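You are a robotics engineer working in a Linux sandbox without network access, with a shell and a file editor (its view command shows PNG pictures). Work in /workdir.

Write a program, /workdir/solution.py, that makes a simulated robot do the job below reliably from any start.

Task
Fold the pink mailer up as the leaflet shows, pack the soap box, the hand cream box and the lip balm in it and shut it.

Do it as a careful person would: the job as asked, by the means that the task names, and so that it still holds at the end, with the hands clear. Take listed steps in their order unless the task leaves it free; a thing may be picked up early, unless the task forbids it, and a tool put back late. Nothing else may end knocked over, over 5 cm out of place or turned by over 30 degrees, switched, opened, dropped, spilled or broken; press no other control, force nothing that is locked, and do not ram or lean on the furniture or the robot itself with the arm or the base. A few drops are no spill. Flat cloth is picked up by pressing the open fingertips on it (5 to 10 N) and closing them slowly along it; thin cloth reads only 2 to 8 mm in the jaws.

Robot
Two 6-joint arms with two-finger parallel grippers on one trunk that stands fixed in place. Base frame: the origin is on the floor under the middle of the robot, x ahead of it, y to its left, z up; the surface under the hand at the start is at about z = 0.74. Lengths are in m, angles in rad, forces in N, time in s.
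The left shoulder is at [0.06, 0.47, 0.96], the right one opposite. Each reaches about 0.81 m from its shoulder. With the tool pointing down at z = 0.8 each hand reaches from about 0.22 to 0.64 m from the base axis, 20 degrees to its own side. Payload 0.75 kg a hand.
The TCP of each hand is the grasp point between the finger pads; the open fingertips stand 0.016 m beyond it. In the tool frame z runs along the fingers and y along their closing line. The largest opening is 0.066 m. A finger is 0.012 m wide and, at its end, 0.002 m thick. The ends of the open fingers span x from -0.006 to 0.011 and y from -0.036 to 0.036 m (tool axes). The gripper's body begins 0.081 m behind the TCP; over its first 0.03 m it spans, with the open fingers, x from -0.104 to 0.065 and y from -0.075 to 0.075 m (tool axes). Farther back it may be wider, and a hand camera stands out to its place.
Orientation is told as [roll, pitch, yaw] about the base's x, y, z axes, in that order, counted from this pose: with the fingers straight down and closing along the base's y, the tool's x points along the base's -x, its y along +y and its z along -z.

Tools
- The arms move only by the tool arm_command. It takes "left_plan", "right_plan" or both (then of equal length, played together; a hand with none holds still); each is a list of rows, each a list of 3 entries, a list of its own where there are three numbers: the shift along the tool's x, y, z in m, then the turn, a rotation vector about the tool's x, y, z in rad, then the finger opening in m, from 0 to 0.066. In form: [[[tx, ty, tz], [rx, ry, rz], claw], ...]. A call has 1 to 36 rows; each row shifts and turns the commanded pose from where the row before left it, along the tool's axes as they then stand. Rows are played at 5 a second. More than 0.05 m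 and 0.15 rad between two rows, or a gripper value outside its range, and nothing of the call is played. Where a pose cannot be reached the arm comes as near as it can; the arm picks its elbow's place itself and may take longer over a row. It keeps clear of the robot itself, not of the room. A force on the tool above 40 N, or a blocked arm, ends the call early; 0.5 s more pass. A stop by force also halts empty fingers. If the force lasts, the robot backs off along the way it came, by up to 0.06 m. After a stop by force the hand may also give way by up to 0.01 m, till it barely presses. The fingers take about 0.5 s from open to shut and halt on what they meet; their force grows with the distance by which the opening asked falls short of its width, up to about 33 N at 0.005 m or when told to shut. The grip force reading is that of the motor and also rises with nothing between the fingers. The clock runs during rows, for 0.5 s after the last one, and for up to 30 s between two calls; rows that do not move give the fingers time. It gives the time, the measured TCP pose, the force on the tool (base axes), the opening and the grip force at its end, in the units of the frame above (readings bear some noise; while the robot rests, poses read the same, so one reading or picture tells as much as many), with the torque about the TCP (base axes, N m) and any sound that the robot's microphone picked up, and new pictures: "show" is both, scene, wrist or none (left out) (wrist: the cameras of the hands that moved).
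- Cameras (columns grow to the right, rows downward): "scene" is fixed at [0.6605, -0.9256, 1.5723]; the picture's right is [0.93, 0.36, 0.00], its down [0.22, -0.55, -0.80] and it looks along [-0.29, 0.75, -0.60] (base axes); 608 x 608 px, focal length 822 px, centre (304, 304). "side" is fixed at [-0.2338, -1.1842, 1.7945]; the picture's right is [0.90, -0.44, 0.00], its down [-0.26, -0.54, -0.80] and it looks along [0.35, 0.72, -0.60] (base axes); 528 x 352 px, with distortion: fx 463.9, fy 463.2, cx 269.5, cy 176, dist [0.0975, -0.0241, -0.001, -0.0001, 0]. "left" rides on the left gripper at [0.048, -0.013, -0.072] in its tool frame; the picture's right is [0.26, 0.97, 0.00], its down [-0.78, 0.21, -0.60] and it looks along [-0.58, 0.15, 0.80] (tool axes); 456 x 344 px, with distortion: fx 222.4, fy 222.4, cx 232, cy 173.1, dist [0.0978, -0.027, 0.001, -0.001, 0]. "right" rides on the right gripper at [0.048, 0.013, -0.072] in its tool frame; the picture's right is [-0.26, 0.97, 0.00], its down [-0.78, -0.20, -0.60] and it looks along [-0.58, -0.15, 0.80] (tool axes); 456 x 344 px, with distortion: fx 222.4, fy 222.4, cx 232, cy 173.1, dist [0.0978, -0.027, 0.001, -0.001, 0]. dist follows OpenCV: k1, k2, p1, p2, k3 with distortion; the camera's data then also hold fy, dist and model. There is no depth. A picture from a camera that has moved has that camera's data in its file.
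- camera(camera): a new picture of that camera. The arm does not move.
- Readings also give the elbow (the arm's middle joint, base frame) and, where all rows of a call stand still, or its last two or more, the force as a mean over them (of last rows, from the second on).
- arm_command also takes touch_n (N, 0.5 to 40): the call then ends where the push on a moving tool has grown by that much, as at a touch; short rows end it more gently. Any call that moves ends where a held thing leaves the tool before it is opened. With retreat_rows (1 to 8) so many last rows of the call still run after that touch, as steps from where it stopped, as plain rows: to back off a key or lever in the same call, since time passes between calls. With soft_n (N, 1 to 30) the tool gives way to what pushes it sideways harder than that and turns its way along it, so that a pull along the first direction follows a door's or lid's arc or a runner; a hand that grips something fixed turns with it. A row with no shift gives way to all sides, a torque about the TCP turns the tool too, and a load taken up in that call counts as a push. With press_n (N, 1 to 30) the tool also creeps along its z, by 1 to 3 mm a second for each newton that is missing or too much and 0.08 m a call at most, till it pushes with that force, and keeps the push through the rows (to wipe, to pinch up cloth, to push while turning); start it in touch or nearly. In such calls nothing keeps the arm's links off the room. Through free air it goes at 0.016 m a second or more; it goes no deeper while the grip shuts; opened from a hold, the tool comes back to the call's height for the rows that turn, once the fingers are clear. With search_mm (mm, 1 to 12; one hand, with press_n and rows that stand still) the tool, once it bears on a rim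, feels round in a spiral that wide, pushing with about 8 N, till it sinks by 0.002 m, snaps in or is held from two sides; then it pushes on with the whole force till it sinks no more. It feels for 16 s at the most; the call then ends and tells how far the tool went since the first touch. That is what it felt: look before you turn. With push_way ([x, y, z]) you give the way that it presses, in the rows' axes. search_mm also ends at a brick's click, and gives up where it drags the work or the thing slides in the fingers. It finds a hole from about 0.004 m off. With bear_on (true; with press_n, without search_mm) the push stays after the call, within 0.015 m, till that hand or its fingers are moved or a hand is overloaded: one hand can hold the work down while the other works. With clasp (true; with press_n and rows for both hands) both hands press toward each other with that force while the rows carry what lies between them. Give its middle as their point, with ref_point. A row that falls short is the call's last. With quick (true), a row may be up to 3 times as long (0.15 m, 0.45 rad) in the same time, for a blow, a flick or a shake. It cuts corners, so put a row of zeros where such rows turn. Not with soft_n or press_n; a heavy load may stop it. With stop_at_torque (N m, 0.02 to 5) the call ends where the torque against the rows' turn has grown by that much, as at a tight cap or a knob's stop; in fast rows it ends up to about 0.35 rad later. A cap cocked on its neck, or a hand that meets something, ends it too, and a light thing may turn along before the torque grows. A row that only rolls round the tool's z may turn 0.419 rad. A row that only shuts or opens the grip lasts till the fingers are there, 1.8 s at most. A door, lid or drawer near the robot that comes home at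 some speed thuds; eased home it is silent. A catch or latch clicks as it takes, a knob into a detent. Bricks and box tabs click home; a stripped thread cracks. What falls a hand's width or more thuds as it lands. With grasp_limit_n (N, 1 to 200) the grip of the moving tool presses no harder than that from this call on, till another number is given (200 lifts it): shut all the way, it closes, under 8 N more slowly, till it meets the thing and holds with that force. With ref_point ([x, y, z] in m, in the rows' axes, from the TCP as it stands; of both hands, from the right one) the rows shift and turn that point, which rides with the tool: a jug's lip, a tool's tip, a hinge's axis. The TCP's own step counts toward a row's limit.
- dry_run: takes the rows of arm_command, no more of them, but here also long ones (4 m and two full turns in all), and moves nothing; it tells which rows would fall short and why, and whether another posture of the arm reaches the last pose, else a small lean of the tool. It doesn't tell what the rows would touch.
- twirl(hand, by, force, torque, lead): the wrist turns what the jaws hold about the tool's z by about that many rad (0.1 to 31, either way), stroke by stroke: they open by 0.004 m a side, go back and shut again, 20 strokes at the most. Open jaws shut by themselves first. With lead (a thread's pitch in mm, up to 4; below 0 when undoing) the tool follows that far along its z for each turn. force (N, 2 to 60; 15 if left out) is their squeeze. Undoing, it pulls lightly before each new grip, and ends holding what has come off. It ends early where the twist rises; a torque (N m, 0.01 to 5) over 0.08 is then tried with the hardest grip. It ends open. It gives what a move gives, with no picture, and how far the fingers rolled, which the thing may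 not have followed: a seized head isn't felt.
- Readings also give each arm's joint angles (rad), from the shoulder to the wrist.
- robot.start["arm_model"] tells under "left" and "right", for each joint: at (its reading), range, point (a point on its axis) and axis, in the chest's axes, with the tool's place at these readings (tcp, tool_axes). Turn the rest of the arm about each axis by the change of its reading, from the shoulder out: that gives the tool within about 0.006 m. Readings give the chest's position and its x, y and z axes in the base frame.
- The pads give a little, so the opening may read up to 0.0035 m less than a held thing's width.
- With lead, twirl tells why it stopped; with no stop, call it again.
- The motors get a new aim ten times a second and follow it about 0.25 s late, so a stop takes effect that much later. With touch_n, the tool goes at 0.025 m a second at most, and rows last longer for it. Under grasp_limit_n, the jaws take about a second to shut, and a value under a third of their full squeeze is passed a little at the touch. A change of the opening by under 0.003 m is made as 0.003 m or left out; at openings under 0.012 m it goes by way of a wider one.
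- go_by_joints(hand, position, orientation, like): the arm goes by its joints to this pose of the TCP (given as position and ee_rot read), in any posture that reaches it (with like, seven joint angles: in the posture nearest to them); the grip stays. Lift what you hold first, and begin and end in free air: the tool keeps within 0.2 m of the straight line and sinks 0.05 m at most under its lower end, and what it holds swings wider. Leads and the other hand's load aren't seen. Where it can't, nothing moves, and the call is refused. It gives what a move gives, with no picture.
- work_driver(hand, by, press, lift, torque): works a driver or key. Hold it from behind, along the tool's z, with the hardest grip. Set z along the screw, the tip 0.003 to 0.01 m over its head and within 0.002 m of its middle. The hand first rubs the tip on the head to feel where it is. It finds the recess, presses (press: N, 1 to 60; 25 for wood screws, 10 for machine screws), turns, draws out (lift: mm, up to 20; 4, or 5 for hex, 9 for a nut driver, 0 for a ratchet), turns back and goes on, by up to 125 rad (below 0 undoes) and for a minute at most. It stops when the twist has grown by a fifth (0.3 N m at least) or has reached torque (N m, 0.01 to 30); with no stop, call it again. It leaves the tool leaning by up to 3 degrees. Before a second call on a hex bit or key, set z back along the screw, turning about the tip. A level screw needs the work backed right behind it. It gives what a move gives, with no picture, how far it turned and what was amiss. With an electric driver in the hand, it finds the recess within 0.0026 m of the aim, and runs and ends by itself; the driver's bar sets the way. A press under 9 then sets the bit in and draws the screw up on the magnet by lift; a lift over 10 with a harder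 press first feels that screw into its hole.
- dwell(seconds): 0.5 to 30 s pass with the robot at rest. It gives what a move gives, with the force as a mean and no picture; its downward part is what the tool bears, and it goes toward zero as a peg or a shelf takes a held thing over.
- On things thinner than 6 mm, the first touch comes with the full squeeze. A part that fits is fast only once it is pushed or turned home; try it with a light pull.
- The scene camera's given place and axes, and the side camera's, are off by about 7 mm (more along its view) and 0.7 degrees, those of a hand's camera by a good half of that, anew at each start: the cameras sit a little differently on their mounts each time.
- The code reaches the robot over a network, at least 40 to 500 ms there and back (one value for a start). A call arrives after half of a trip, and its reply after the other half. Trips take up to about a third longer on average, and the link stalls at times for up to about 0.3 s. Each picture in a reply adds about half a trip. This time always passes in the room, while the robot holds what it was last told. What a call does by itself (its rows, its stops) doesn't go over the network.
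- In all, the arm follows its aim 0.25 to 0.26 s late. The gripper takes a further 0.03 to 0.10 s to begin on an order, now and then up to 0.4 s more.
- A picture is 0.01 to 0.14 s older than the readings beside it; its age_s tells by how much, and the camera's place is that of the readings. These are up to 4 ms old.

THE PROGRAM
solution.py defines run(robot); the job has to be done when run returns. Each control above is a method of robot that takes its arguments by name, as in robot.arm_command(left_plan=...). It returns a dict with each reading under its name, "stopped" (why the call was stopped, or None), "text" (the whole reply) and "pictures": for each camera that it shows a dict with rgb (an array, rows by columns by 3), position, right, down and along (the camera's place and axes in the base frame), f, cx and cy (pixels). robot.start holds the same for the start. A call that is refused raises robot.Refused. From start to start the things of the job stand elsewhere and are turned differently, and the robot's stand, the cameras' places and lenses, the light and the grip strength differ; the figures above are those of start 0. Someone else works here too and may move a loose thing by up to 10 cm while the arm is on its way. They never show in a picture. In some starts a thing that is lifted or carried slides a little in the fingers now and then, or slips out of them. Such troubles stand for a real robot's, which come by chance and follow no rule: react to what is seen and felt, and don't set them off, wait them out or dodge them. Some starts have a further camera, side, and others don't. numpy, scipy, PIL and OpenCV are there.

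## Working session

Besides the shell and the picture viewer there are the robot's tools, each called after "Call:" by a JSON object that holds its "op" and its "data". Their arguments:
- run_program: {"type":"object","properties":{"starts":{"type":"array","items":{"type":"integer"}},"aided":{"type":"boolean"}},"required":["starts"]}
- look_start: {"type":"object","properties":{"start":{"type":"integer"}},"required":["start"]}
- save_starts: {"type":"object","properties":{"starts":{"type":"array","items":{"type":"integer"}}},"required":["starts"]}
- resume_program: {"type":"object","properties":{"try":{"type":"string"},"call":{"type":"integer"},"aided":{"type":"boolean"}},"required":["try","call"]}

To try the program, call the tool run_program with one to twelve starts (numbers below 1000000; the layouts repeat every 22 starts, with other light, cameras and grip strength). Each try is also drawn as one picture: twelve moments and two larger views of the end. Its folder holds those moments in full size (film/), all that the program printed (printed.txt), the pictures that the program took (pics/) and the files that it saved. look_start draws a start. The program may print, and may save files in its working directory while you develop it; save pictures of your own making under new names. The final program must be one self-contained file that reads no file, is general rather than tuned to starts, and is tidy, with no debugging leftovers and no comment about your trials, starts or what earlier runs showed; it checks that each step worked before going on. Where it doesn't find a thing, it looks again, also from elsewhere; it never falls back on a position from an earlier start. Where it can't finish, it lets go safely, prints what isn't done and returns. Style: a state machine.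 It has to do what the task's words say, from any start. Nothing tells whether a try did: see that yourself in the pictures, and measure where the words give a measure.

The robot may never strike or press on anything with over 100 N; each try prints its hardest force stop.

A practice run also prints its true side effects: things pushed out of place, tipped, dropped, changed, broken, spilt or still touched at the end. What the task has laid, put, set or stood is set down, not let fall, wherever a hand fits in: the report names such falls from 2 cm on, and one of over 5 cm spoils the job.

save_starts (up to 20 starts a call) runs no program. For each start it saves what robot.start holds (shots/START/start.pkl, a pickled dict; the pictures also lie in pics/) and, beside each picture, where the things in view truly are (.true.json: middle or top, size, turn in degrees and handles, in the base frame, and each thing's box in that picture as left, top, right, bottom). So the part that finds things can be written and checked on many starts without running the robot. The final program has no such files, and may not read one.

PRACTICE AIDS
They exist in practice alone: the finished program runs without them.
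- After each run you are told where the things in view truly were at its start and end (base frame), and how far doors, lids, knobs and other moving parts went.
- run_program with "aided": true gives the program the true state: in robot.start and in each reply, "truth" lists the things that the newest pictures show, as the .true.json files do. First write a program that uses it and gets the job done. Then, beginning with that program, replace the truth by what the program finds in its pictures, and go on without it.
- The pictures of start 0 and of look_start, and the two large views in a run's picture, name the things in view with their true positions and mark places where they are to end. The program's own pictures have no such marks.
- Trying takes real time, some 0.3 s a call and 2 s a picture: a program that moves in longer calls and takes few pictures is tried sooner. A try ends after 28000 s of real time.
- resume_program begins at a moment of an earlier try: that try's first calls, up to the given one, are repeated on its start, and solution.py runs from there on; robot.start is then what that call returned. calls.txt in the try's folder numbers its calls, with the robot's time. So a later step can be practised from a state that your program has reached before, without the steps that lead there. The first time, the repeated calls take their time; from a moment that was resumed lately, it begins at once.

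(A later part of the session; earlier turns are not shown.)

Call:
{"op": "run_program", "data": {"starts": [131,177,179,180,184,186,188,191,193,194,195,197], "aided": true}}

```text
start 131: the program ran to its end; ended at 1678 s after 799 calls; force stops 0; side effects: none; picture: runs/095_start131/film.png
truly, at the start (base frame, m): pink mailer middle [0.305, 0.031, 0.741], turned -100.0 degrees; soap box middle [0.481, -0.411, 0.748], turned 33.0 degrees; pink mailer inside top [0.309, 0.03, 0.743], turned -100.0 degrees; hand cream box middle [0.417, -0.241, 0.748], turned -13.0 degrees; lip balm middle [0.532, 0.189, 0.748], turned -153.0 degrees; caddy handle middle [0.325, -0.455, 0.812], turned 180.0 degrees; pink mailer back wall middle [0.392, 0.015, 0.741], turned to -0.0 degrees (shut 90.0, open 0.0); pink mailer left outer wall middle [0.328, 0.159, 0.741], turned to -0.0 degrees (shut 90.0, open 0.0); pink mailer left back ear middle [0.411, 0.134, 0.741], turned to 0.0 degrees (shut 90.0, open 0.0); pink mailer left wall top middle [0.334, 0.193, 0.741], turned to 0.0 degrees (shut 90.0, open 0.0); pink mailer front wall middle [0.218, 0.046, 0.741], turned to 0.0 degrees (shut 90.0, open 0.0); pink mailer left front ear middle [0.241, 0.164, 0.741], turned to -0.0 degrees (shut 90.0, open 0.0); pink mailer lid middle [0.477, 0.0, 0.741], turned to -0.0 degrees (shut 90.0, open 0.0); pink mailer left inner wall middle [0.34, 0.227, 0.741], turned to 0.0 degrees (shut 90.0, open 0.0); pink mailer left lid wing middle [0.496, 0.109, 0.741], turned to 0.0 degrees (shut 90.0, open 0.0); pink mailer right back ear middle [0.369, -0.102, 0.741], turned to 0.0 degrees (shut 90.0, open 0.0)
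truly, at the end (base frame, m): pink mailer middle [0.404, 0.016, 0.741], turned -88.0 degrees; soap box middle [0.413, -0.032, 0.751], turned -174.0 degrees; pink mailer inside top [0.408, 0.016, 0.743], turned -88.0 degrees; hand cream box middle [0.405, 0.015, 0.751], turned -176.0 degrees; lip balm middle [0.54, 0.284, 0.748], turned -152.0 degrees; pink mailer left lid wing middle [0.461, 0.128, 0.86], turned to 9.5 degrees (shut 90.0, open 0.0); pink mailer right lid wing middle [0.473, -0.092, 0.859], turned to 0.5 degrees (shut 90.0, open 0.0); pink mailer tuck flap middle [0.481, 0.019, 0.941], turned to 0.1 degrees (shut 90.0, open 0.0); pink mailer right wall top middle [0.408, -0.079, 0.805], turned to 88.6 degrees (shut 90.0, open 0.0); pink mailer left wall top middle [0.4, 0.111, 0.805], turned to 89.9 degrees (shut 90.0, open 0.0); pink mailer lid middle [0.469, 0.018, 0.859], turned to -8.0 degrees (shut 90.0, open 0.0); pink mailer right outer wall middle [0.408, -0.083, 0.773], turned to 89.6 degrees (shut 90.0, open 0.0); pink mailer right front ear middle [0.376, -0.081, 0.772], turned to 89.5 degrees (shut 90.0, open 0.0); pink mailer right inner wall middle [0.408, -0.076, 0.774], turned to 90.7 degrees (shut 90.0, open 0.0); pink mailer left outer wall middle [0.4, 0.114, 0.773], turned to 89.6 degrees (shut 90.0, open 0.0); pink mailer left front ear middle [0.368, 0.109, 0.772], turned to 89.5 degrees (shut 90.0, open 0.0)
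truly, parts that move: pink mailer back wall turns from 90 (shut) to 0 (open) degrees: -0 at the start, -0 to 114.9 on the way, 89.4 at the end; pink mailer left outer wall turns from 90 (shut) to 0 (open) degrees: -0 at the start, -4.6 to 90.4 on the way, 89.6 at the end; pink mailer left back ear turns from 90 (shut) to 0 (open) degrees: 0 at the start, -4.8 to 138.8 on the way, 89.5 at the end; pink mailer left wall top turns from 90 (shut) to 0 (open) degrees: 0 at the start, -0.2 to 99.1 on the way, 89.9 at the end; pink mailer front wall turns from 90 (shut) to 0 (open) degrees: 0 at the start, 0 to 144.5 on the way, 89.4 at the end; pink mailer left front ear turns from 90 (shut) to 0 (open) degrees: -0 at the start, -18.4 to 149.7 on the way, 89.5 at the end; pink mailer lid turns from 90 (shut) to 0 (open) degrees: -0 at the start, -20.3 to 10.4 on the way, -8 at the end; pink mailer left inner wall turns from 90 (shut) to 0 (open) degrees: 0 at the start, 0 to 108.2 on the way, 89.5 at the end
make room: the lip balm is not where it was
make room: the lip balm is not where it was
pack the lip balm: the lip balm is not where it was
pack the lip balm: the lip balm is not where it was
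pack the lip balm: the lip balm is not where it was
pack the lip balm: the lip balm is not where it was

start 177: the program ran to its end; ended at 1555 s after 748 calls; force stops 0; side effects: none; picture: runs/095_start177/film.png
truly, at the start (base frame, m): pink mailer middle [0.324, 0.023, 0.741], turned -86.0 degrees; soap box middle [0.33, -0.261, 0.748], turned -8.0 degrees; pink mailer inside top [0.328, 0.023, 0.743], turned -86.0 degrees; hand cream box middle [0.449, -0.359, 0.748], turned -97.0 degrees; lip balm middle [0.584, 0.282, 0.748], turned -57.0 degrees; pink mailer left back ear middle [0.402, 0.149, 0.741], turned to 0.0 degrees (shut 90.0, open 0.0); pink mailer left outer wall middle [0.315, 0.152, 0.741], turned to -0.0 degrees (shut 90.0, open 0.0); pink mailer left wall top middle [0.312, 0.187, 0.741], turned to 0.0 degrees (shut 90.0, open 0.0); pink mailer left inner wall middle [0.309, 0.221, 0.741], turned to 0.0 degrees (shut 90.0, open 0.0); pink mailer left lid wing middle [0.49, 0.145, 0.741], turned to 0.0 degrees (shut 90.0, open 0.0); pink mailer back wall middle [0.412, 0.029, 0.741], turned to -0.0 degrees (shut 90.0, open 0.0); pink mailer left front ear middle [0.229, 0.136, 0.741], turned to -0.0 degrees (shut 90.0, open 0.0); pink mailer lid middle [0.498, 0.035, 0.741], turned to -0.0 degrees (shut 90.0, open 0.0); pink mailer front wall middle [0.237, 0.016, 0.741], turned to 0.0 degrees (shut 90.0, open 0.0); pink mailer right inner wall middle [0.339, -0.176, 0.741], turned to 0.0 degrees (shut 90.0, open 0.0); pink mailer right wall top middle [0.336, -0.142, 0.741], turned to 0.0 degrees (shut 90.0, open 0.0)
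truly, at the end (base frame, m): soap box middle [0.524, -0.034, 0.752], turned 178.0 degrees; hand cream box middle [0.538, 0.005, 0.752], turned -2.0 degrees; caddy handle middle [0.375, -0.455, 0.812], turned 180.0 degrees; orange bottle middle [0.455, -0.515, 0.782], turned -90.0 degrees; purple cap middle [0.345, -0.535, 0.754], turned 180.0 degrees; pink mailer left wall top middle [0.549, 0.111, 0.804], turned to 93.9 degrees (shut 90.0, open 0.0); pink mailer right wall top middle [0.544, -0.079, 0.804], turned to 94.9 degrees (shut 90.0, open 0.0); pink mailer left lid wing middle [0.548, 0.104, 0.788], turned to 88.8 degrees (shut 90.0, open 0.0); pink mailer left outer wall middle [0.549, 0.115, 0.773], turned to 89.6 degrees (shut 90.0, open 0.0); pink mailer right lid wing middle [0.543, -0.072, 0.788], turned to 88.3 degrees (shut 90.0, open 0.0); pink mailer right outer wall middle [0.543, -0.082, 0.773], turned to 89.6 degrees (shut 90.0, open 0.0); purple bottle middle [0.455, -0.59, 0.782], turned -90.0 degrees; green cap middle [0.345, -0.605, 0.754], turned 180.0 degrees; pink mailer tuck flap middle [0.493, 0.018, 0.789], turned to 94.8 degrees (shut 90.0, open 0.0); pink mailer front wall middle [0.489, 0.018, 0.773], turned to 89.5 degrees (shut 90.0, open 0.0); pink mailer lid middle [0.548, 0.016, 0.811], turned to 83.9 degrees (shut 90.0, open 0.0)
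truly, parts that move: pink mailer left back ear turns from 90 (shut) to 0 (open) degrees: 0 at the start, -8 to 134.9 on the way, 89.5 at the end; pink mailer left outer wall turns from 90 (shut) to 0 (open) degrees: -0 at the start, -4.1 to 90.4 on the way, 89.6 at the end; pink mailer left wall top turns from 90 (shut) to 0 (open) degrees: 0 at the start, -0.1 to 99.1 on the way, 93.9 at the end; pink mailer left inner wall turns from 90 (shut) to 0 (open) degrees: 0 at the start, 0 to 108.1 on the way, 85.4 at the end; pink mailer left lid wing turns from 90 (shut) to 0 (open) degrees: 0 at the start, -2 to 89.9 on the way, 88.8 at the end; pink mailer back wall turns from 90 (shut) to 0 (open) degrees: -0 at the start, -0 to 116.4 on the way, 89.6 at the end; pink mailer left front ear turns from 90 (shut) to 0 (open) degrees: -0 at the start, -18.8 to 149.8 on the way, 89.5 at the end; pink mailer lid turns from 90 (shut) to 0 (open) degrees: -0 at the start, -22.9 to 84 on the way, 83.9 at the end
pack the lip balm: the lip balm is not where it was
shut the lid: the mailer is not seen where it was

start 179: the program ran to its end; ended at 1621 s after 757 calls; force stops 0; side effects: none; picture: runs/095_start179/film.png
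truly, at the start (base frame, m): pink mailer middle [0.351, -0.08, 0.741], turned -59.0 degrees; soap box middle [0.307, -0.333, 0.748], turned 51.0 degrees; pink mailer inside top [0.354, -0.078, 0.743], turned -59.0 degrees; hand cream box middle [0.65, -0.157, 0.748], turned 40.0 degrees; lip balm middle [0.495, 0.374, 0.748], turned 134.0 degrees; caddy handle middle [0.375, -0.405, 0.812], turned 180.0 degrees; pink mailer left back ear middle [0.364, 0.067, 0.741], turned to 0.0 degrees (shut 90.0, open 0.0); pink mailer left wall top middle [0.266, 0.061, 0.741], turned to 0.0 degrees (shut 90.0, open 0.0); pink mailer left inner wall middle [0.249, 0.091, 0.741], turned to 0.0 degrees (shut 90.0, open 0.0); pink mailer left outer wall middle [0.284, 0.031, 0.741], turned to -0.0 degrees (shut 90.0, open 0.0); pink mailer left lid wing middle [0.444, 0.104, 0.741], turned to 0.0 degrees (shut 90.0, open 0.0); pink mailer right front ear middle [0.338, -0.228, 0.741], turned to -0.0 degrees (shut 90.0, open 0.0); pink mailer back wall middle [0.427, -0.035, 0.741], turned to -0.0 degrees (shut 90.0, open 0.0); pink mailer right outer wall middle [0.418, -0.192, 0.741], turned to -0.0 degrees (shut 90.0, open 0.0); pink mailer right wall top middle [0.435, -0.222, 0.741], turned to 0.0 degrees (shut 90.0, open 0.0); pink mailer left front ear middle [0.215, -0.022, 0.741], turned to -0.0 degrees (shut 90.0, open 0.0)
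truly, at the end (base frame, m): caddy handle middle [0.375, -0.405, 0.812], turned 180.0 degrees; pink mailer left wall top middle [0.406, 0.113, 0.804], turned to 92.0 degrees (shut 90.0, open 0.0); purple cap middle [0.345, -0.485, 0.754], turned 180.0 degrees; pink mailer left outer wall middle [0.405, 0.117, 0.773], turned to 89.6 degrees (shut 90.0, open 0.0); orange bottle middle [0.455, -0.465, 0.782], turned -90.0 degrees; pink mailer left lid wing middle [0.407, 0.106, 0.779], turned to 89.0 degrees (shut 90.0, open 0.0); pink mailer left inner wall middle [0.406, 0.11, 0.773], turned to 87.3 degrees (shut 90.0, open 0.0); pink mailer right wall top middle [0.41, -0.077, 0.805], turned to 89.8 degrees (shut 90.0, open 0.0); pink mailer right outer wall middle [0.41, -0.08, 0.773], turned to 89.6 degrees (shut 90.0, open 0.0); pink mailer right lid wing middle [0.41, -0.07, 0.779], turned to 87.9 degrees (shut 90.0, open 0.0); pink mailer right inner wall middle [0.41, -0.074, 0.774], turned to 90.6 degrees (shut 90.0, open 0.0); green cap middle [0.345, -0.555, 0.754], turned 180.0 degrees; purple bottle middle [0.455, -0.54, 0.782], turned -90.0 degrees; pink mailer lid middle [0.408, 0.018, 0.802], turned to 91.3 degrees (shut 90.0, open 0.0); pink mailer front wall middle [0.351, 0.017, 0.773], turned to 89.2 degrees (shut 90.0, open 0.0); pink mailer back wall middle [0.463, 0.019, 0.773], turned to 91.1 degrees (shut 90.0, open 0.0)
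truly, parts that move: pink mailer left back ear turns from 90 (shut) to 0 (open) degrees: 0 at the start, -8.4 to 136.9 on the way, 89.5 at the end; pink mailer left wall top turns from 90 (shut) to 0 (open) degrees: 0 at the start, -0.2 to 96.9 on the way, 92 at the end; pink mailer left inner wall turns from 90 (shut) to 0 (open) degrees: 0 at the start, 0 to 106.5 on the way, 87.3 at the end; pink mailer left outer wall turns from 90 (shut) to 0 (open) degrees: -0 at the start, -3.9 to 90.4 on the way, 89.6 at the end; pink mailer left lid wing turns from 90 (shut) to 0 (open) degrees: 0 at the start, -1.4 to 89.3 on the way, 89 at the end; pink mailer right front ear turns from 90 (shut) to 0 (open) degrees: -0 at the start, -27.5 to 145.8 on the way, 89.5 at the end; pink mailer back wall turns from 90 (shut) to 0 (open) degrees: -0 at the start, -0.1 to 114.7 on the way, 91.1 at the end; pink mailer right outer wall turns from 90 (shut) to 0 (open) degrees: -0 at the start, -0 to 90.4 on the way, 89.6 at the end
pack the lip balm: the lip balm is not where it was

start 180: the program ran to its end; ended at 1361 s after 721 calls; force stops 0; side effects: none; picture: runs/095_start180/film.png
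truly, at the start (base frame, m): pink mailer middle [0.327, 0.015, 0.741], turned -116.0 degrees; soap box middle [0.546, -0.252, 0.748], turned -73.0 degrees; pink mailer inside top [0.33, 0.013, 0.743], turned -116.0 degrees; hand cream box middle [0.352, -0.261, 0.748], turned 92.0 degrees; lip balm middle [0.573, 0.244, 0.748], turned -38.0 degrees; pink mailer front wall middle [0.248, 0.053, 0.741], turned to 0.0 degrees (shut 90.0, open 0.0); pink mailer left front ear middle [0.301, 0.16, 0.741], turned to -0.0 degrees (shut 90.0, open 0.0); pink mailer left outer wall middle [0.383, 0.132, 0.741], turned to -0.0 degrees (shut 90.0, open 0.0); pink mailer right outer wall middle [0.27, -0.102, 0.741], turned to -0.0 degrees (shut 90.0, open 0.0); pink mailer right wall top middle [0.255, -0.134, 0.741], turned to 0.0 degrees (shut 90.0, open 0.0); pink mailer right inner wall middle [0.24, -0.165, 0.741], turned to 0.0 degrees (shut 90.0, open 0.0); pink mailer left wall top middle [0.399, 0.163, 0.741], turned to 0.0 degrees (shut 90.0, open 0.0); pink mailer right front ear middle [0.196, -0.056, 0.741], turned to -0.0 degrees (shut 90.0, open 0.0); pink mailer right back ear middle [0.352, -0.131, 0.741], turned to 0.0 degrees (shut 90.0, open 0.0); pink mailer back wall middle [0.406, -0.024, 0.741], turned to -0.0 degrees (shut 90.0, open 0.0); pink mailer left back ear middle [0.457, 0.085, 0.741], turned to 0.0 degrees (shut 90.0, open 0.0)
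truly, at the end (base frame, m): pink mailer middle [0.422, 0.009, 0.741], turned -93.0 degrees; caddy handle middle [0.375, -0.405, 0.812], turned 180.0 degrees; pink mailer left wall top middle [0.427, 0.104, 0.805], turned to 90.1 degrees (shut 90.0, open 0.0); pink mailer right wall top middle [0.417, -0.086, 0.804], turned to 94.8 degrees (shut 90.0, open 0.0); purple cap middle [0.345, -0.485, 0.754], turned 180.0 degrees; orange bottle middle [0.455, -0.465, 0.782], turned -90.0 degrees; pink mailer left outer wall middle [0.427, 0.107, 0.773], turned to 89.6 degrees (shut 90.0, open 0.0); pink mailer left lid wing middle [0.427, 0.096, 0.779], turned to 89.0 degrees (shut 90.0, open 0.0); pink mailer left inner wall middle [0.426, 0.1, 0.774], turned to 89.2 degrees (shut 90.0, open 0.0); pink mailer right outer wall middle [0.417, -0.089, 0.773], turned to 89.6 degrees (shut 90.0, open 0.0); pink mailer right lid wing middle [0.419, -0.079, 0.779], turned to 88.5 degrees (shut 90.0, open 0.0); pink mailer right inner wall middle [0.417, -0.082, 0.773], turned to 85.1 degrees (shut 90.0, open 0.0); green cap middle [0.345, -0.555, 0.754], turned 180.0 degrees; purple bottle middle [0.455, -0.54, 0.782], turned -90.0 degrees; pink mailer lid middle [0.422, 0.009, 0.802], turned to 91.5 degrees (shut 90.0, open 0.0); pink mailer front wall middle [0.365, 0.012, 0.773], turned to 89.3 degrees (shut 90.0, open 0.0)
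truly, parts that move: pink mailer front wall turns from 90 (shut) to 0 (open) degrees: 0 at the start, 0 to 146.4 on the way, 89.3 at the end; pink mailer left front ear turns from 90 (shut) to 0 (open) degrees: -0 at the start, -23.3 to 149.4 on the way, 89.5 at the end; pink mailer left outer wall turns from 90 (shut) to 0 (open) degrees: -0 at the start, -0.9 to 90.4 on the way, 89.6 at the end; pink mailer right outer wall turns from 90 (shut) to 0 (open) degrees: -0 at the start, -0 to 90.4 on the way, 89.6 at the end; pink mailer right wall top turns from 90 (shut) to 0 (open) degrees: 0 at the start, 0 to 95 on the way, 94.8 at the end; pink mailer right inner wall turns from 90 (shut) to 0 (open) degrees: 0 at the start, -0.1 to 106.9 on the way, 85.1 at the end; pink mailer left wall top turns from 90 (shut) to 0 (open) degrees: 0 at the start, 0 to 99.3 on the way, 90.1 at the end; pink mailer right front ear turns from 90 (shut) to 0 (open) degrees: -0 at the start, -23.3 to 141.4 on the way, 89.5 at the end

start 184: the program ran to its end; ended at 1343 s after 733 calls; force stops 0; side effects: none; picture: runs/095_start184/film.png
truly, at the start (base frame, m): pink mailer middle [0.278, -0.046, 0.741], turned -74.0 degrees; soap box middle [0.308, -0.387, 0.748], turned -10.0 degrees; pink mailer inside top [0.281, -0.045, 0.743], turned -74.0 degrees; hand cream box middle [0.403, -0.319, 0.748], turned -75.0 degrees; lip balm middle [0.344, 0.384, 0.748], turned 117.0 degrees; caddy handle middle [0.325, -0.455, 0.812], turned 180.0 degrees; pink mailer left outer wall middle [0.243, 0.079, 0.741], turned to -0.0 degrees (shut 90.0, open 0.0); pink mailer left back ear middle [0.329, 0.093, 0.741], turned to 0.0 degrees (shut 90.0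, open 0.0); pink mailer left wall top middle [0.234, 0.113, 0.741], turned to 0.0 degrees (shut 90.0, open 0.0); pink mailer right inner wall middle [0.331, -0.238, 0.741], turned to 0.0 degrees (shut 90.0, open 0.0); pink mailer right wall top middle [0.322, -0.205, 0.741], turned to 0.0 degrees (shut 90.0, open 0.0); pink mailer left inner wall middle [0.224, 0.146, 0.741], turned to 0.0 degrees (shut 90.0, open 0.0); pink mailer back wall middle [0.363, -0.022, 0.741], turned to -0.0 degrees (shut 90.0, open 0.0); pink mailer left front ear middle [0.162, 0.047, 0.741], turned to -0.0 degrees (shut 90.0, open 0.0); pink mailer right outer wall middle [0.312, -0.171, 0.741], turned to -0.0 degrees (shut 90.0, open 0.0); pink mailer left lid wing middle [0.417, 0.107, 0.741], turned to 0.0 degrees (shut 90.0, open 0.0)
truly, at the end (base frame, m): caddy handle middle [0.325, -0.455, 0.812], turned 180.0 degrees; pink mailer left wall top middle [0.407, 0.116, 0.804], turned to 92.5 degrees (shut 90.0, open 0.0); pink mailer left outer wall middle [0.407, 0.12, 0.773], turned to 89.6 degrees (shut 90.0, open 0.0); pink mailer left lid wing middle [0.408, 0.108, 0.779], turned to 89.0 degrees (shut 90.0, open 0.0); pink mailer left inner wall middle [0.407, 0.112, 0.773], turned to 86.9 degrees (shut 90.0, open 0.0); pink mailer right wall top middle [0.409, -0.074, 0.804], turned to 94.7 degrees (shut 90.0, open 0.0); orange bottle middle [0.405, -0.515, 0.782], turned -90.0 degrees; pink mailer right outer wall middle [0.409, -0.078, 0.773], turned to 89.6 degrees (shut 90.0, open 0.0); pink mailer right lid wing middle [0.41, -0.067, 0.779], turned to 88.2 degrees (shut 90.0, open 0.0); pink mailer right inner wall middle [0.409, -0.071, 0.773], turned to 85.5 degrees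 (shut 90.0, open 0.0); purple cap middle [0.295, -0.535, 0.754], turned 180.0 degrees; pink mailer lid middle [0.409, 0.021, 0.802], turned to 91.5 degrees (shut 90.0, open 0.0); pink mailer front wall middle [0.351, 0.02, 0.773], turned to 89.3 degrees (shut 90.0, open 0.0); pink mailer tuck flap middle [0.354, 0.02, 0.772], turned to 88.1 degrees (shut 90.0, open 0.0); purple bottle middle [0.405, -0.59, 0.782], turned -90.0 degrees; pink mailer back wall middle [0.464, 0.022, 0.773], turned to 90.9 degrees (shut 90.0, open 0.0)
truly, parts that move: pink mailer left outer wall turns from 90 (shut) to 0 (open) degrees: -0 at the start, -4.5 to 90.4 on the way, 89.6 at the end; pink mailer left back ear turns from 90 (shut) to 0 (open) degrees: 0 at the start, -14.5 to 137.8 on the way, 89.5 at the end; pink mailer left wall top turns from 90 (shut) to 0 (open) degrees: 0 at the start, -0.1 to 99.2 on the way, 92.5 at the end; pink mailer right inner wall turns from 90 (shut) to 0 (open) degrees: 0 at the start, -0.1 to 106.6 on the way, 85.5 at the end; pink mailer right wall top turns from 90 (shut) to 0 (open) degrees: 0 at the start, 0 to 99.3 on the way, 94.7 at the end; pink mailer left inner wall turns from 90 (shut) to 0 (open) degrees: 0 at the start, 0 to 110.4 on the way, 86.9 at the end; pink mailer back wall turns from 90 (shut) to 0 (open) degrees: -0 at the start, -0 to 124.6 on the way, 90.9 at the end; pink mailer left front ear turns from 90 (shut) to 0 (open) degrees: -0 at the start, -22.3 to 148.3 on the way, 89.5 at the end

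start 186: the program ran to its end; ended at 1698 s after 714 calls; force stops 0; side effects: none; picture: runs/095_start186/film.png
truly, at the start (base frame, m): pink mailer middle [0.366, -0.082, 0.741], turned -68.0 degrees; soap box middle [0.434, -0.366, 0.748], turned -6.0 degrees; pink mailer inside top [0.37, -0.081, 0.743], turned -68.0 degrees; hand cream box middle [0.558, -0.224, 0.748], turned -140.0 degrees; lip balm middle [0.571, 0.208, 0.748], turned -119.0 degrees; pink mailer left outer wall middle [0.317, 0.038, 0.741], turned to -0.0 degrees (shut 90.0, open 0.0); pink mailer left wall top middle [0.304, 0.071, 0.741], turned to 0.0 degrees (shut 90.0, open 0.0); pink mailer left back ear middle [0.401, 0.061, 0.741], turned to 0.0 degrees (shut 90.0, open 0.0); pink mailer left inner wall middle [0.292, 0.103, 0.741], turned to 0.0 degrees (shut 90.0, open 0.0); pink mailer left front ear middle [0.241, -0.003, 0.741], turned to -0.0 degrees (shut 90.0, open 0.0); pink mailer left lid wing middle [0.487, 0.085, 0.741], turned to 0.0 degrees (shut 90.0, open 0.0); pink mailer back wall middle [0.448, -0.049, 0.741], turned to -0.0 degrees (shut 90.0, open 0.0); pink mailer front wall middle [0.285, -0.115, 0.741], turned to 0.0 degrees (shut 90.0, open 0.0); pink mailer lid middle [0.528, -0.017, 0.741], turned to -0.0 degrees (shut 90.0, open 0.0); caddy handle middle [0.425, -0.455, 0.812], turned 180.0 degrees; pink mailer right front ear middle [0.33, -0.226, 0.741], turned to -0.0 degrees (shut 90.0, open 0.0)
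truly, at the end (base frame, m): caddy handle middle [0.425, -0.455, 0.812], turned 180.0 degrees; pink mailer left wall top middle [0.408, 0.102, 0.804], turned to 93.9 degrees (shut 90.0, open 0.0); pink mailer right wall top middle [0.418, -0.089, 0.804], turned to 93.7 degrees (shut 90.0, open 0.0); pink mailer left outer wall middle [0.408, 0.105, 0.773], turned to 89.6 degrees (shut 90.0, open 0.0); pink mailer left lid wing middle [0.41, 0.094, 0.779], turned to 89.0 degrees (shut 90.0, open 0.0); pink mailer right outer wall middle [0.418, -0.092, 0.773], turned to 89.6 degrees (shut 90.0, open 0.0); pink mailer right lid wing middle [0.418, -0.081, 0.779], turned to 87.9 degrees (shut 90.0, open 0.0); pink mailer right inner wall middle [0.418, -0.085, 0.773], turned to 86.7 degrees (shut 90.0, open 0.0); purple cap middle [0.395, -0.535, 0.754], turned 180.0 degrees; orange bottle middle [0.505, -0.515, 0.782], turned -90.0 degrees; pink mailer lid middle [0.413, 0.006, 0.802], turned to 91.3 degrees (shut 90.0, open 0.0); pink mailer front wall middle [0.356, 0.004, 0.773], turned to 89.2 degrees (shut 90.0, open 0.0); green cap middle [0.395, -0.605, 0.754], turned 180.0 degrees; pink mailer back wall middle [0.469, 0.009, 0.773], turned to 91.1 degrees (shut 90.0, open 0.0); purple bottle middle [0.505, -0.59, 0.782], turned -90.0 degrees; orange cap middle [0.395, -0.675, 0.754], turned 180.0 degrees
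truly, parts that move: pink mailer left outer wall turns from 90 (shut) to 0 (open) degrees: -0 at the start, -1.1 to 90.4 on the way, 89.6 at the end; pink mailer left wall top turns from 90 (shut) to 0 (open) degrees: 0 at the start, 0 to 99.2 on the way, 93.9 at the end; pink mailer left back ear turns from 90 (shut) to 0 (open) degrees: 0 at the start, -5.8 to 139.8 on the way, 89.5 at the end; pink mailer left inner wall turns from 90 (shut) to 0 (open) degrees: 0 at the start, 0 to 109.5 on the way, 85.5 at the end; pink mailer left front ear turns from 90 (shut) to 0 (open) degrees: -0 at the start, -24.4 to 149.4 on the way, 89.5 at the end; pink mailer left lid wing turns from 90 (shut) to 0 (open) degrees: 0 at the start, -1.5 to 90.1 on the way, 89 at the end; pink mailer back wall turns from 90 (shut) to 0 (open) degrees: -0 at the start, -0 to 116.6 on the way, 91.1 at the end; pink mailer front wall turns from 90 (shut) to 0 (open) degrees: 0 at the start, 0 to 146.8 on the way, 89.2 at the end

start 188: the program ran to its end; ended at 1484 s after 774 calls; force stops 0; side effects: none; picture: runs/095_start188/film.png
truly, at the start (base frame, m): pink mailer middle [0.341, -0.007, 0.741], turned -80.0 degrees; soap box middle [0.501, -0.214, 0.748], turned 25.0 degrees; pink mailer inside top [0.345, -0.006, 0.743], turned -80.0 degrees; hand cream box middle [0.282, -0.346, 0.748], turned 126.0 degrees; lip balm middle [0.559, 0.326, 0.748], turned -83.0 degrees; caddy handle middle [0.375, -0.405, 0.812], turned 180.0 degrees; pink mailer left outer wall middle [0.319, 0.121, 0.741], turned to -0.0 degrees (shut 90.0, open 0.0); pink mailer right inner wall middle [0.375, -0.203, 0.741], turned to 0.0 degrees (shut 90.0, open 0.0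); pink mailer right wall top middle [0.369, -0.169, 0.741], turned to 0.0 degrees (shut 90.0, open 0.0); pink mailer left back ear middle [0.406, 0.126, 0.741], turned to 0.0 degrees (shut 90.0, open 0.0); pink mailer left wall top middle [0.313, 0.155, 0.741], turned to 0.0 degrees (shut 90.0, open 0.0); pink mailer right outer wall middle [0.363, -0.135, 0.741], turned to -0.0 degrees (shut 90.0, open 0.0); pink mailer left front ear middle [0.235, 0.096, 0.741], turned to -0.0 degrees (shut 90.0, open 0.0); pink mailer left inner wall middle [0.307, 0.189, 0.741], turned to 0.0 degrees (shut 90.0, open 0.0); pink mailer back wall middle [0.428, 0.008, 0.741], turned to -0.0 degrees (shut 90.0, open 0.0); pink mailer right front ear middle [0.276, -0.14, 0.741], turned to -0.0 degrees (shut 90.0, open 0.0)
truly, at the end (base frame, m): caddy handle middle [0.375, -0.405, 0.812], turned 180.0 degrees; pink mailer left wall top middle [0.4, 0.108, 0.804], turned to 93.4 degrees (shut 90.0, open 0.0); pink mailer right wall top middle [0.399, -0.083, 0.804], turned to 94.9 degrees (shut 90.0, open 0.0); purple cap middle [0.345, -0.485, 0.754], turned 180.0 degrees; pink mailer left outer wall middle [0.4, 0.111, 0.773], turned to 89.6 degrees (shut 90.0, open 0.0); pink mailer left lid wing middle [0.401, 0.1, 0.779], turned to 89.0 degrees (shut 90.0, open 0.0); orange bottle middle [0.455, -0.465, 0.782], turned -90.0 degrees; pink mailer left inner wall middle [0.4, 0.104, 0.773], turned to 86.0 degrees (shut 90.0, open 0.0); pink mailer right outer wall middle [0.399, -0.086, 0.773], turned to 89.6 degrees (shut 90.0, open 0.0); pink mailer right lid wing middle [0.4, -0.075, 0.779], turned to 88.2 degrees (shut 90.0, open 0.0); pink mailer right inner wall middle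 [0.399, -0.079, 0.773], turned to 85.2 degrees (shut 90.0, open 0.0); green cap middle [0.345, -0.555, 0.754], turned 180.0 degrees; purple bottle middle [0.455, -0.54, 0.782], turned -90.0 degrees; pink mailer lid middle [0.4, 0.013, 0.802], turned to 91.3 degrees (shut 90.0, open 0.0); pink mailer front wall middle [0.343, 0.013, 0.773], turned to 89.2 degrees (shut 90.0, open 0.0); pink mailer back wall middle [0.455, 0.012, 0.773], turned to 91.1 degrees (shut 90.0, open 0.0)
truly, parts that move: pink mailer left outer wall turns from 90 (shut) to 0 (open) degrees: -0 at the start, -3.9 to 90.4 on the way, 89.6 at the end; pink mailer right inner wall turns from 90 (shut) to 0 (open) degrees: 0 at the start, 0 to 107.7 on the way, 85.2 at the end; pink mailer right wall top turns from 90 (shut) to 0 (open) degrees: 0 at the start, 0 to 99.3 on the way, 94.9 at the end; pink mailer left back ear turns from 90 (shut) to 0 (open) degrees: 0 at the start, -5.8 to 137.8 on the way, 89.5 at the end; pink mailer left wall top turns from 90 (shut) to 0 (open) degrees: 0 at the start, -0.1 to 99.2 on the way, 93.4 at the end; pink mailer right outer wall turns from 90 (shut) to 0 (open) degrees: -0 at the start, -0 to 90.4 on the way, 89.6 at the end; pink mailer left front ear turns from 90 (shut) to 0 (open) degrees: -0 at the start, -23.8 to 148.9 on the way, 89.5 at the end; pink mailer left inner wall turns from 90 (shut) to 0 (open) degrees: 0 at the start, 0 to 108.2 on the way, 86 at the end

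start 191: the program ran to its end; ended at 1591 s after 723 calls; force stops 1, the hardest at 48 N; side effects: none; picture: runs/095_start191/film.png
truly, at the start (base frame, m): pink mailer middle [0.332, 0.022, 0.741], turned -100.0 degrees; soap box middle [0.489, -0.23, 0.748], turned -61.0 degrees; pink mailer inside top [0.336, 0.021, 0.743], turned -100.0 degrees; hand cream box middle [0.32, -0.329, 0.748], turned 170.0 degrees; lip balm middle [0.342, 0.357, 0.748], turned -38.0 degrees; caddy handle middle [0.325, -0.405, 0.812], turned -180.0 degrees; pink mailer left outer wall middle [0.356, 0.15, 0.741], turned to -0.0 degrees (shut 90.0, open 0.0); pink mailer right inner wall middle [0.297, -0.174, 0.741], turned to 0.0 degrees (shut 90.0, open 0.0); pink mailer left wall top middle [0.362, 0.184, 0.741], turned to 0.0 degrees (shut 90.0, open 0.0); pink mailer left front ear middle [0.269, 0.155, 0.741], turned to -0.0 degrees (shut 90.0, open 0.0); pink mailer right wall top middle [0.303, -0.14, 0.741], turned to 0.0 degrees (shut 90.0, open 0.0); pink mailer left back ear middle [0.439, 0.124, 0.741], turned to 0.0 degrees (shut 90.0, open 0.0); pink mailer right back ear middle [0.396, -0.112, 0.741], turned to 0.0 degrees (shut 90.0, open 0.0); pink mailer left inner wall middle [0.368, 0.218, 0.741], turned to 0.0 degrees (shut 90.0, open 0.0); pink mailer front wall middle [0.246, 0.038, 0.741], turned to 0.0 degrees (shut 90.0, open 0.0); pink mailer right outer wall middle [0.309, -0.106, 0.741], turned to -0.0 degrees (shut 90.0, open 0.0)
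truly, at the end (base frame, m): caddy handle middle [0.325, -0.405, 0.812], turned -180.0 degrees; pink mailer left wall top middle [0.409, 0.115, 0.805], turned to 88.0 degrees (shut 90.0, open 0.0); orange bottle middle [0.405, -0.465, 0.782], turned -90.0 degrees; purple cap middle [0.295, -0.485, 0.754], turned -180.0 degrees; pink mailer left outer wall middle [0.409, 0.118, 0.773], turned to 89.6 degrees (shut 90.0, open 0.0); pink mailer right wall top middle [0.411, -0.076, 0.804], turned to 94.8 degrees (shut 90.0, open 0.0); pink mailer left inner wall middle [0.409, 0.111, 0.774], turned to 91.3 degrees (shut 90.0, open 0.0); pink mailer right outer wall middle [0.411, -0.079, 0.773], turned to 89.6 degrees (shut 90.0, open 0.0); pink mailer right lid wing middle [0.412, -0.068, 0.779], turned to 88.6 degrees (shut 90.0, open 0.0); pink mailer right inner wall middle [0.411, -0.072, 0.773], turned to 84.9 degrees (shut 90.0, open 0.0); purple bottle middle [0.405, -0.54, 0.782], turned -90.0 degrees; green cap middle [0.295, -0.555, 0.754], turned -180.0 degrees; pink mailer lid middle [0.41, 0.019, 0.802], turned to 91.5 degrees (shut 90.0, open 0.0); pink mailer front wall middle [0.353, 0.019, 0.773], turned to 89.4 degrees (shut 90.0, open 0.0); pink mailer tuck flap middle [0.356, 0.019, 0.772], turned to 88.1 degrees (shut 90.0, open 0.0); pink mailer back wall middle [0.466, 0.02, 0.773], turned to 90.9 degrees (shut 90.0, open 0.0)
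truly, parts that move: pink mailer left outer wall turns from 90 (shut) to 0 (open) degrees: -0 at the start, -4 to 90.4 on the way, 89.6 at the end; pink mailer right inner wall turns from 90 (shut) to 0 (open) degrees: 0 at the start, -0.2 to 106.7 on the way, 84.9 at the end; pink mailer left wall top turns from 90 (shut) to 0 (open) degrees: 0 at the start, -0.2 to 99.4 on the way, 88 at the end; pink mailer left front ear turns from 90 (shut) to 0 (open) degrees: -0 at the start, -25.1 to 149.9 on the way, 89.5 at the end; pink mailer right wall top turns from 90 (shut) to 0 (open) degrees: 0 at the start, 0 to 97 on the way, 94.8 at the end; pink mailer left back ear turns from 90 (shut) to 0 (open) degrees: 0 at the start, -6.4 to 135.9 on the way, 89.5 at the end; pink mailer right back ear turns from 90 (shut) to 0 (open) degrees: 0 at the start, -1.1 to 136.1 on the way, 89.5 at the end; pink mailer left inner wall turns from 90 (shut) to 0 (open) degrees: 0 at the start, 0 to 108.1 on the way, 91.3 at the end
pack the lip balm: the fingers missed the lip balm

start 193: the program ran to its end; ended at 1466 s after 790 calls; force stops 0; side effects: none; picture: runs/095_start193/film.png
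truly, at the start (base frame, m): pink mailer middle [0.278, 0.0, 0.741], turned -70.0 degrees; soap box middle [0.438, -0.354, 0.748], turned -117.0 degrees; pink mailer inside top [0.282, 0.001, 0.743], turned -70.0 degrees; hand cream box middle [0.286, -0.289, 0.748], turned -147.0 degrees; lip balm middle [0.531, 0.343, 0.748], turned 126.0 degrees; pink mailer left back ear middle [0.318, 0.142, 0.741], turned to 0.0 degrees (shut 90.0, open 0.0); pink mailer left lid wing middle [0.404, 0.164, 0.741], turned to 0.0 degrees (shut 90.0, open 0.0); pink mailer back wall middle [0.361, 0.03, 0.741], turned to -0.0 degrees (shut 90.0, open 0.0); pink mailer left outer wall middle [0.233, 0.122, 0.741], turned to -0.0 degrees (shut 90.0, open 0.0); pink mailer left wall top middle [0.221, 0.154, 0.741], turned to 0.0 degrees (shut 90.0, open 0.0); pink mailer lid middle [0.442, 0.06, 0.741], turned to -0.0 degrees (shut 90.0, open 0.0); pink mailer right inner wall middle [0.347, -0.187, 0.741], turned to 0.0 degrees (shut 90.0, open 0.0); caddy handle middle [0.325, -0.455, 0.812], turned 180.0 degrees; pink mailer left inner wall middle [0.209, 0.186, 0.741], turned to 0.0 degrees (shut 90.0, open 0.0); pink mailer right wall top middle [0.335, -0.155, 0.741], turned to 0.0 degrees (shut 90.0, open 0.0); pink mailer right outer wall middle [0.323, -0.122, 0.741], turned to -0.0 degrees (shut 90.0, open 0.0)
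truly, at the end (base frame, m): caddy handle middle [0.325, -0.455, 0.812], turned 180.0 degrees; pink mailer left wall top middle [0.409, 0.114, 0.805], turned to 89.3 degrees (shut 90.0, open 0.0); pink mailer left outer wall middle [0.409, 0.117, 0.773], turned to 89.6 degrees (shut 90.0, open 0.0); pink mailer right wall top middle [0.409, -0.076, 0.805], turned to 89.5 degrees (shut 90.0, open 0.0); pink mailer left lid wing middle [0.41, 0.106, 0.779], turned to 89.0 degrees (shut 90.0, open 0.0); pink mailer left inner wall middle [0.409, 0.11, 0.774], turned to 90.0 degrees (shut 90.0, open 0.0); orange bottle middle [0.405, -0.515, 0.782], turned -90.0 degrees; pink mailer right outer wall middle [0.409, -0.08, 0.773], turned to 89.6 degrees (shut 90.0, open 0.0); pink mailer right lid wing middle [0.41, -0.069, 0.779], turned to 87.9 degrees (shut 90.0, open 0.0); pink mailer right inner wall middle [0.409, -0.073, 0.774], turned to 90.9 degrees (shut 90.0, open 0.0); purple cap middle [0.295, -0.535, 0.754], turned 180.0 degrees; pink mailer lid middle [0.409, 0.019, 0.802], turned to 91.2 degrees (shut 90.0, open 0.0); pink mailer front wall middle [0.352, 0.019, 0.773], turned to 89.2 degrees (shut 90.0, open 0.0); purple bottle middle [0.405, -0.59, 0.782], turned -90.0 degrees; pink mailer back wall middle [0.465, 0.019, 0.773], turned to 91.2 degrees (shut 90.0, open 0.0); green cap middle [0.295, -0.605, 0.754], turned 180.0 degrees
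truly, parts that move: pink mailer left back ear turns from 90 (shut) to 0 (open) degrees: 0 at the start, -9.4 to 137 on the way, 89.5 at the end; pink mailer left lid wing turns from 90 (shut) to 0 (open) degrees: 0 at the start, 0 to 90.7 on the way, 89 at the end; pink mailer back wall turns from 90 (shut) to 0 (open) degrees: -0 at the start, -0 to 121.6 on the way, 91.2 at the end; pink mailer left outer wall turns from 90 (shut) to 0 (open) degrees: -0 at the start, -4.5 to 90.4 on the way, 89.6 at the end; pink mailer left wall top turns from 90 (shut) to 0 (open) degrees: 0 at the start, 0 to 94.5 on the way, 89.3 at the end; pink mailer lid turns from 90 (shut) to 0 (open) degrees: -0 at the start, -27.3 to 91.2 on the way, 91.2 at the end; pink mailer right inner wall turns from 90 (shut) to 0 (open) degrees: 0 at the start, -0.1 to 106.1 on the way, 90.9 at the end; pink mailer left inner wall turns from 90 (shut) to 0 (open) degrees: 0 at the start, 0 to 107.6 on the way, 90 at the end
pack the hand cream box: the fingers missed the hand cream box

start 194: the program ran to its end; ended at 1285 s after 696 calls; force stops 0; side effects: none; picture: runs/095_start194/film.png
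truly, at the start (base frame, m): pink mailer middle [0.243, -0.075, 0.741], turned -98.0 degrees; soap box middle [0.47, -0.339, 0.748], turned -57.0 degrees; pink mailer inside top [0.247, -0.075, 0.743], turned -98.0 degrees; hand cream box middle [0.363, -0.316, 0.748], turned 87.0 degrees; lip balm middle [0.424, 0.204, 0.748], turned -38.0 degrees; caddy handle middle [0.325, -0.455, 0.812], turned -180.0 degrees; pink mailer left back ear middle [0.345, 0.033, 0.741], turned to 0.0 degrees (shut 90.0, open 0.0); pink mailer left outer wall middle [0.26, 0.054, 0.741], turned to -0.0 degrees (shut 90.0, open 0.0); pink mailer left lid wing middle [0.431, 0.012, 0.741], turned to 0.0 degrees (shut 90.0, open 0.0); pink mailer right lid wing middle [0.402, -0.207, 0.741], turned to 0.0 degrees (shut 90.0, open 0.0); pink mailer left wall top middle [0.265, 0.089, 0.741], turned to 0.0 degrees (shut 90.0, open 0.0); orange bottle middle [0.405, -0.515, 0.782], turned -90.0 degrees; pink mailer left inner wall middle [0.27, 0.123, 0.741], turned to 0.0 degrees (shut 90.0, open 0.0); pink mailer back wall middle [0.331, -0.086, 0.741], turned to -0.0 degrees (shut 90.0, open 0.0); pink mailer right back ear middle [0.314, -0.205, 0.741], turned to 0.0 degrees (shut 90.0, open 0.0); pink mailer lid middle [0.416, -0.098, 0.741], turned to -0.0 degrees (shut 90.0, open 0.0)
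truly, at the end (base frame, m): caddy handle middle [0.325, -0.455, 0.812], turned -180.0 degrees; pink mailer left wall top middle [0.413, 0.116, 0.804], turned to 93.9 degrees (shut 90.0, open 0.0); pink mailer left outer wall middle [0.413, 0.119, 0.773], turned to 89.6 degrees (shut 90.0, open 0.0); pink mailer left lid wing middle [0.414, 0.108, 0.779], turned to 89.0 degrees (shut 90.0, open 0.0); pink mailer left inner wall middle [0.413, 0.112, 0.773], turned to 85.4 degrees (shut 90.0, open 0.0); pink mailer right wall top middle [0.415, -0.075, 0.804], turned to 92.5 degrees (shut 90.0, open 0.0); orange bottle middle [0.405, -0.515, 0.782], turned -90.0 degrees; pink mailer right outer wall middle [0.415, -0.078, 0.773], turned to 89.6 degrees (shut 90.0, open 0.0); purple cap middle [0.295, -0.535, 0.754], turned -180.0 degrees; pink mailer right lid wing middle [0.416, -0.067, 0.779], turned to 87.9 degrees (shut 90.0, open 0.0); pink mailer right inner wall middle [0.415, -0.071, 0.773], turned to 87.9 degrees (shut 90.0, open 0.0); pink mailer lid middle [0.415, 0.02, 0.802], turned to 91.5 degrees (shut 90.0, open 0.0); pink mailer front wall middle [0.357, 0.02, 0.773], turned to 89.4 degrees (shut 90.0, open 0.0); purple bottle middle [0.405, -0.59, 0.782], turned -90.0 degrees; green cap middle [0.295, -0.605, 0.754], turned -180.0 degrees; pink mailer back wall middle [0.47, 0.021, 0.773], turned to 90.9 degrees (shut 90.0, open 0.0)
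truly, parts that move: pink mailer left back ear turns from 90 (shut) to 0 (open) degrees: 0 at the start, -9.5 to 138.1 on the way, 89.5 at the end; pink mailer left outer wall turns from 90 (shut) to 0 (open) degrees: -0 at the start, -3.7 to 90.4 on the way, 89.6 at the end; pink mailer left lid wing turns from 90 (shut) to 0 (open) degrees: 0 at the start, -0.9 to 90.2 on the way, 89 at the end; pink mailer right lid wing turns from 90 (shut) to 0 (open) degrees: 0 at the start, 0 to 90 on the way, 87.9 at the end; pink mailer left wall top turns from 90 (shut) to 0 (open) degrees: 0 at the start, -0.3 to 97.4 on the way, 93.9 at the end; pink mailer left inner wall turns from 90 (shut) to 0 (open) degrees: 0 at the start, 0 to 107.6 on the way, 85.4 at the end; pink mailer back wall turns from 90 (shut) to 0 (open) degrees: -0 at the start, -0 to 115 on the way, 90.9 at the end; pink mailer right back ear turns from 90 (shut) to 0 (open) degrees: 0 at the start, -1 to 132.9 on the way, 89.5 at the end

start 195: the program ran to its end; ended at 1387 s after 749 calls; force stops 0; side effects: none; picture: runs/095_start195/film.png
truly, at the start (base frame, m): pink mailer middle [0.346, 0.015, 0.741], turned -102.0 degrees; soap box middle [0.335, -0.309, 0.748], turned 0.0 degrees; pink mailer inside top [0.35, 0.014, 0.743], turned -102.0 degrees; hand cream box middle [0.629, -0.304, 0.748], turned 140.0 degrees; lip balm middle [0.446, 0.354, 0.748], turned -1.0 degrees; pink mailer right inner wall middle [0.306, -0.18, 0.741], turned to 0.0 degrees (shut 90.0, open 0.0); pink mailer right wall top middle [0.313, -0.147, 0.741], turned to 0.0 degrees (shut 90.0, open 0.0); pink mailer right back ear middle [0.407, -0.12, 0.741], turned to 0.0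 degrees (shut 90.0, open 0.0); pink mailer left outer wall middle [0.372, 0.142, 0.741], turned to -0.0 degrees (shut 90.0, open 0.0); pink mailer right outer wall middle [0.32, -0.112, 0.741], turned to -0.0 degrees (shut 90.0, open 0.0); pink mailer left front ear middle [0.285, 0.15, 0.741], turned to -0.0 degrees (shut 90.0, open 0.0); pink mailer left wall top middle [0.379, 0.176, 0.741], turned to 0.0 degrees (shut 90.0, open 0.0); pink mailer front wall middle [0.26, 0.033, 0.741], turned to 0.0 degrees (shut 90.0, open 0.0); pink mailer left back ear middle [0.455, 0.115, 0.741], turned to 0.0 degrees (shut 90.0, open 0.0); pink mailer right lid wing middle [0.495, -0.128, 0.741], turned to 0.0 degrees (shut 90.0, open 0.0); pink mailer left inner wall middle [0.386, 0.21, 0.741], turned to 0.0 degrees (shut 90.0, open 0.0)
truly, at the end (base frame, m): caddy handle middle [0.425, -0.455, 0.812], turned 180.0 degrees; pink mailer left wall top middle [0.429, 0.099, 0.804], turned to 91.2 degrees (shut 90.0, open 0.0); pink mailer right wall top middle [0.413, -0.09, 0.804], turned to 94.9 degrees (shut 90.0, open 0.0); pink mailer left outer wall middle [0.43, 0.103, 0.773], turned to 89.6 degrees (shut 90.0, open 0.0); pink mailer right outer wall middle [0.412, -0.094, 0.773], turned to 89.6 degrees (shut 90.0, open 0.0); pink mailer left lid wing middle [0.43, 0.091, 0.779], turned to 89.0 degrees (shut 90.0, open 0.0); pink mailer left inner wall middle [0.429, 0.096, 0.773], turned to 88.2 degrees (shut 90.0, open 0.0); pink mailer right lid wing middle [0.414, -0.083, 0.779], turned to 88.2 degrees (shut 90.0, open 0.0); pink mailer right inner wall middle [0.413, -0.087, 0.773], turned to 85.2 degrees (shut 90.0, open 0.0); purple cap middle [0.395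, -0.535, 0.754], turned 180.0 degrees; orange bottle middle [0.505, -0.515, 0.782], turned -90.0 degrees; pink mailer lid middle [0.421, 0.004, 0.802], turned to 91.4 degrees (shut 90.0, open 0.0); pink mailer front wall middle [0.364, 0.009, 0.773], turned to 89.3 degrees (shut 90.0, open 0.0); pink mailer tuck flap middle [0.367, 0.009, 0.772], turned to 88.2 degrees (shut 90.0, open 0.0); green cap middle [0.395, -0.605, 0.754], turned 180.0 degrees; purple bottle middle [0.505, -0.59, 0.782], turned -90.0 degrees
truly, parts that move: pink mailer right inner wall turns from 90 (shut) to 0 (open) degrees: 0 at the start, 0 to 107.1 on the way, 85.2 at the end; pink mailer right wall top turns from 90 (shut) to 0 (open) degrees: 0 at the start, 0 to 99.2 on the way, 94.9 at the end; pink mailer right back ear turns from 90 (shut) to 0 (open) degrees: 0 at the start, -1.2 to 136.9 on the way, 89.5 at the end; pink mailer left outer wall turns from 90 (shut) to 0 (open) degrees: -0 at the start, -3.3 to 90.4 on the way, 89.6 at the end; pink mailer right outer wall turns from 90 (shut) to 0 (open) degrees: -0 at the start, -0 to 90.4 on the way, 89.6 at the end; pink mailer left front ear turns from 90 (shut) to 0 (open) degrees: -0 at the start, -26.5 to 148.5 on the way, 89.5 at the end; pink mailer left wall top turns from 90 (shut) to 0 (open) degrees: 0 at the start, -0.1 to 99.3 on the way, 91.2 at the end; pink mailer front wall turns from 90 (shut) to 0 (open) degrees: 0 at the start, 0 to 147.5 on the way, 89.3 at the end

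start 197: the program ran to its end; ended at 1504 s after 752 calls; force stops 0; side effects: none; picture: runs/095_start197/film.png
truly, at the start (base frame, m): pink mailer middle [0.305, 0.031, 0.741], turned -100.0 degrees; soap box middle [0.481, -0.411, 0.748], turned 33.0 degrees; pink mailer inside top [0.309, 0.03, 0.743], turned -100.0 degrees; hand cream box middle [0.417, -0.241, 0.748], turned -13.0 degrees; lip balm middle [0.532, 0.189, 0.748], turned -153.0 degrees; caddy handle middle [0.325, -0.455, 0.812], turned 180.0 degrees; pink mailer left outer wall middle [0.328, 0.159, 0.741], turned to -0.0 degrees (shut 90.0, open 0.0); pink mailer back wall middle [0.392, 0.015, 0.741], turned to -0.0 degrees (shut 90.0, open 0.0); pink mailer left back ear middle [0.411, 0.134, 0.741], turned to 0.0 degrees (shut 90.0, open 0.0); pink mailer left wall top middle [0.334, 0.193, 0.741], turned to 0.0 degrees (shut 90.0, open 0.0); pink mailer front wall middle [0.218, 0.046, 0.741], turned to 0.0 degrees (shut 90.0, open 0.0); pink mailer left front ear middle [0.241, 0.164, 0.741], turned to -0.0 degrees (shut 90.0, open 0.0); pink mailer left inner wall middle [0.34, 0.227, 0.741], turned to 0.0 degrees (shut 90.0, open 0.0); pink mailer lid middle [0.477, 0.0, 0.741], turned to -0.0 degrees (shut 90.0, open 0.0); pink mailer left lid wing middle [0.496, 0.109, 0.741], turned to 0.0 degrees (shut 90.0, open 0.0); orange bottle middle [0.405, -0.515, 0.782], turned -90.0 degrees
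truly, at the end (base frame, m): caddy handle middle [0.325, -0.455, 0.812], turned 180.0 degrees; pink mailer left wall top middle [0.401, 0.128, 0.804], turned to 92.3 degrees (shut 90.0, open 0.0); pink mailer left outer wall middle [0.401, 0.131, 0.773], turned to 89.6 degrees (shut 90.0, open 0.0); pink mailer left lid wing middle [0.402, 0.12, 0.779], turned to 89.0 degrees (shut 90.0, open 0.0); pink mailer left inner wall middle [0.401, 0.124, 0.773], turned to 87.0 degrees (shut 90.0, open 0.0); pink mailer right wall top middle [0.402, -0.063, 0.804], turned to 94.8 degrees (shut 90.0, open 0.0); orange bottle middle [0.405, -0.515, 0.782], turned -90.0 degrees; pink mailer right outer wall middle [0.402, -0.066, 0.773], turned to 89.6 degrees (shut 90.0, open 0.0); purple cap middle [0.295, -0.535, 0.754], turned 180.0 degrees; pink mailer right lid wing middle [0.403, -0.055, 0.779], turned to 88.2 degrees (shut 90.0, open 0.0); pink mailer right inner wall middle [0.402, -0.059, 0.773], turned to 85.4 degrees (shut 90.0, open 0.0); pink mailer lid middle [0.402, 0.032, 0.802], turned to 91.4 degrees (shut 90.0, open 0.0); pink mailer front wall middle [0.345, 0.032, 0.773], turned to 89.3 degrees (shut 90.0, open 0.0); purple bottle middle [0.405, -0.59, 0.782], turned -90.0 degrees; pink mailer back wall middle [0.457, 0.033, 0.773], turned to 91.0 degrees (shut 90.0, open 0.0); green cap middle [0.295, -0.605, 0.754], turned 180.0 degrees
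truly, parts that move: pink mailer left outer wall turns from 90 (shut) to 0 (open) degrees: -0 at the start, -5 to 90.4 on the way, 89.6 at the end; pink mailer back wall turns from 90 (shut) to 0 (open) degrees: -0 at the start, -0 to 114 on the way, 91 at the end; pink mailer left back ear turns from 90 (shut) to 0 (open) degrees: 0 at the start, -6.7 to 135.1 on the way, 89.5 at the end; pink mailer left wall top turns from 90 (shut) to 0 (open) degrees: 0 at the start, 0 to 97.7 on the way, 92.3 at the end; pink mailer front wall turns from 90 (shut) to 0 (open) degrees: 0 at the start, 0 to 148.3 on the way, 89.3 at the end; pink mailer left front ear turns from 90 (shut) to 0 (open) degrees: -0 at the start, -27.8 to 148.7 on the way, 89.5 at the end; pink mailer left inner wall turns from 90 (shut) to 0 (open) degrees: 0 at the start, 0 to 109.5 on the way, 87 at the end; pink mailer lid turns from 90 (shut) to 0 (open) degrees: -0 at the start, -16.8 to 91.4 on the way, 91.4 at the end
pack the soap box: the mailer is not seen where it was
```

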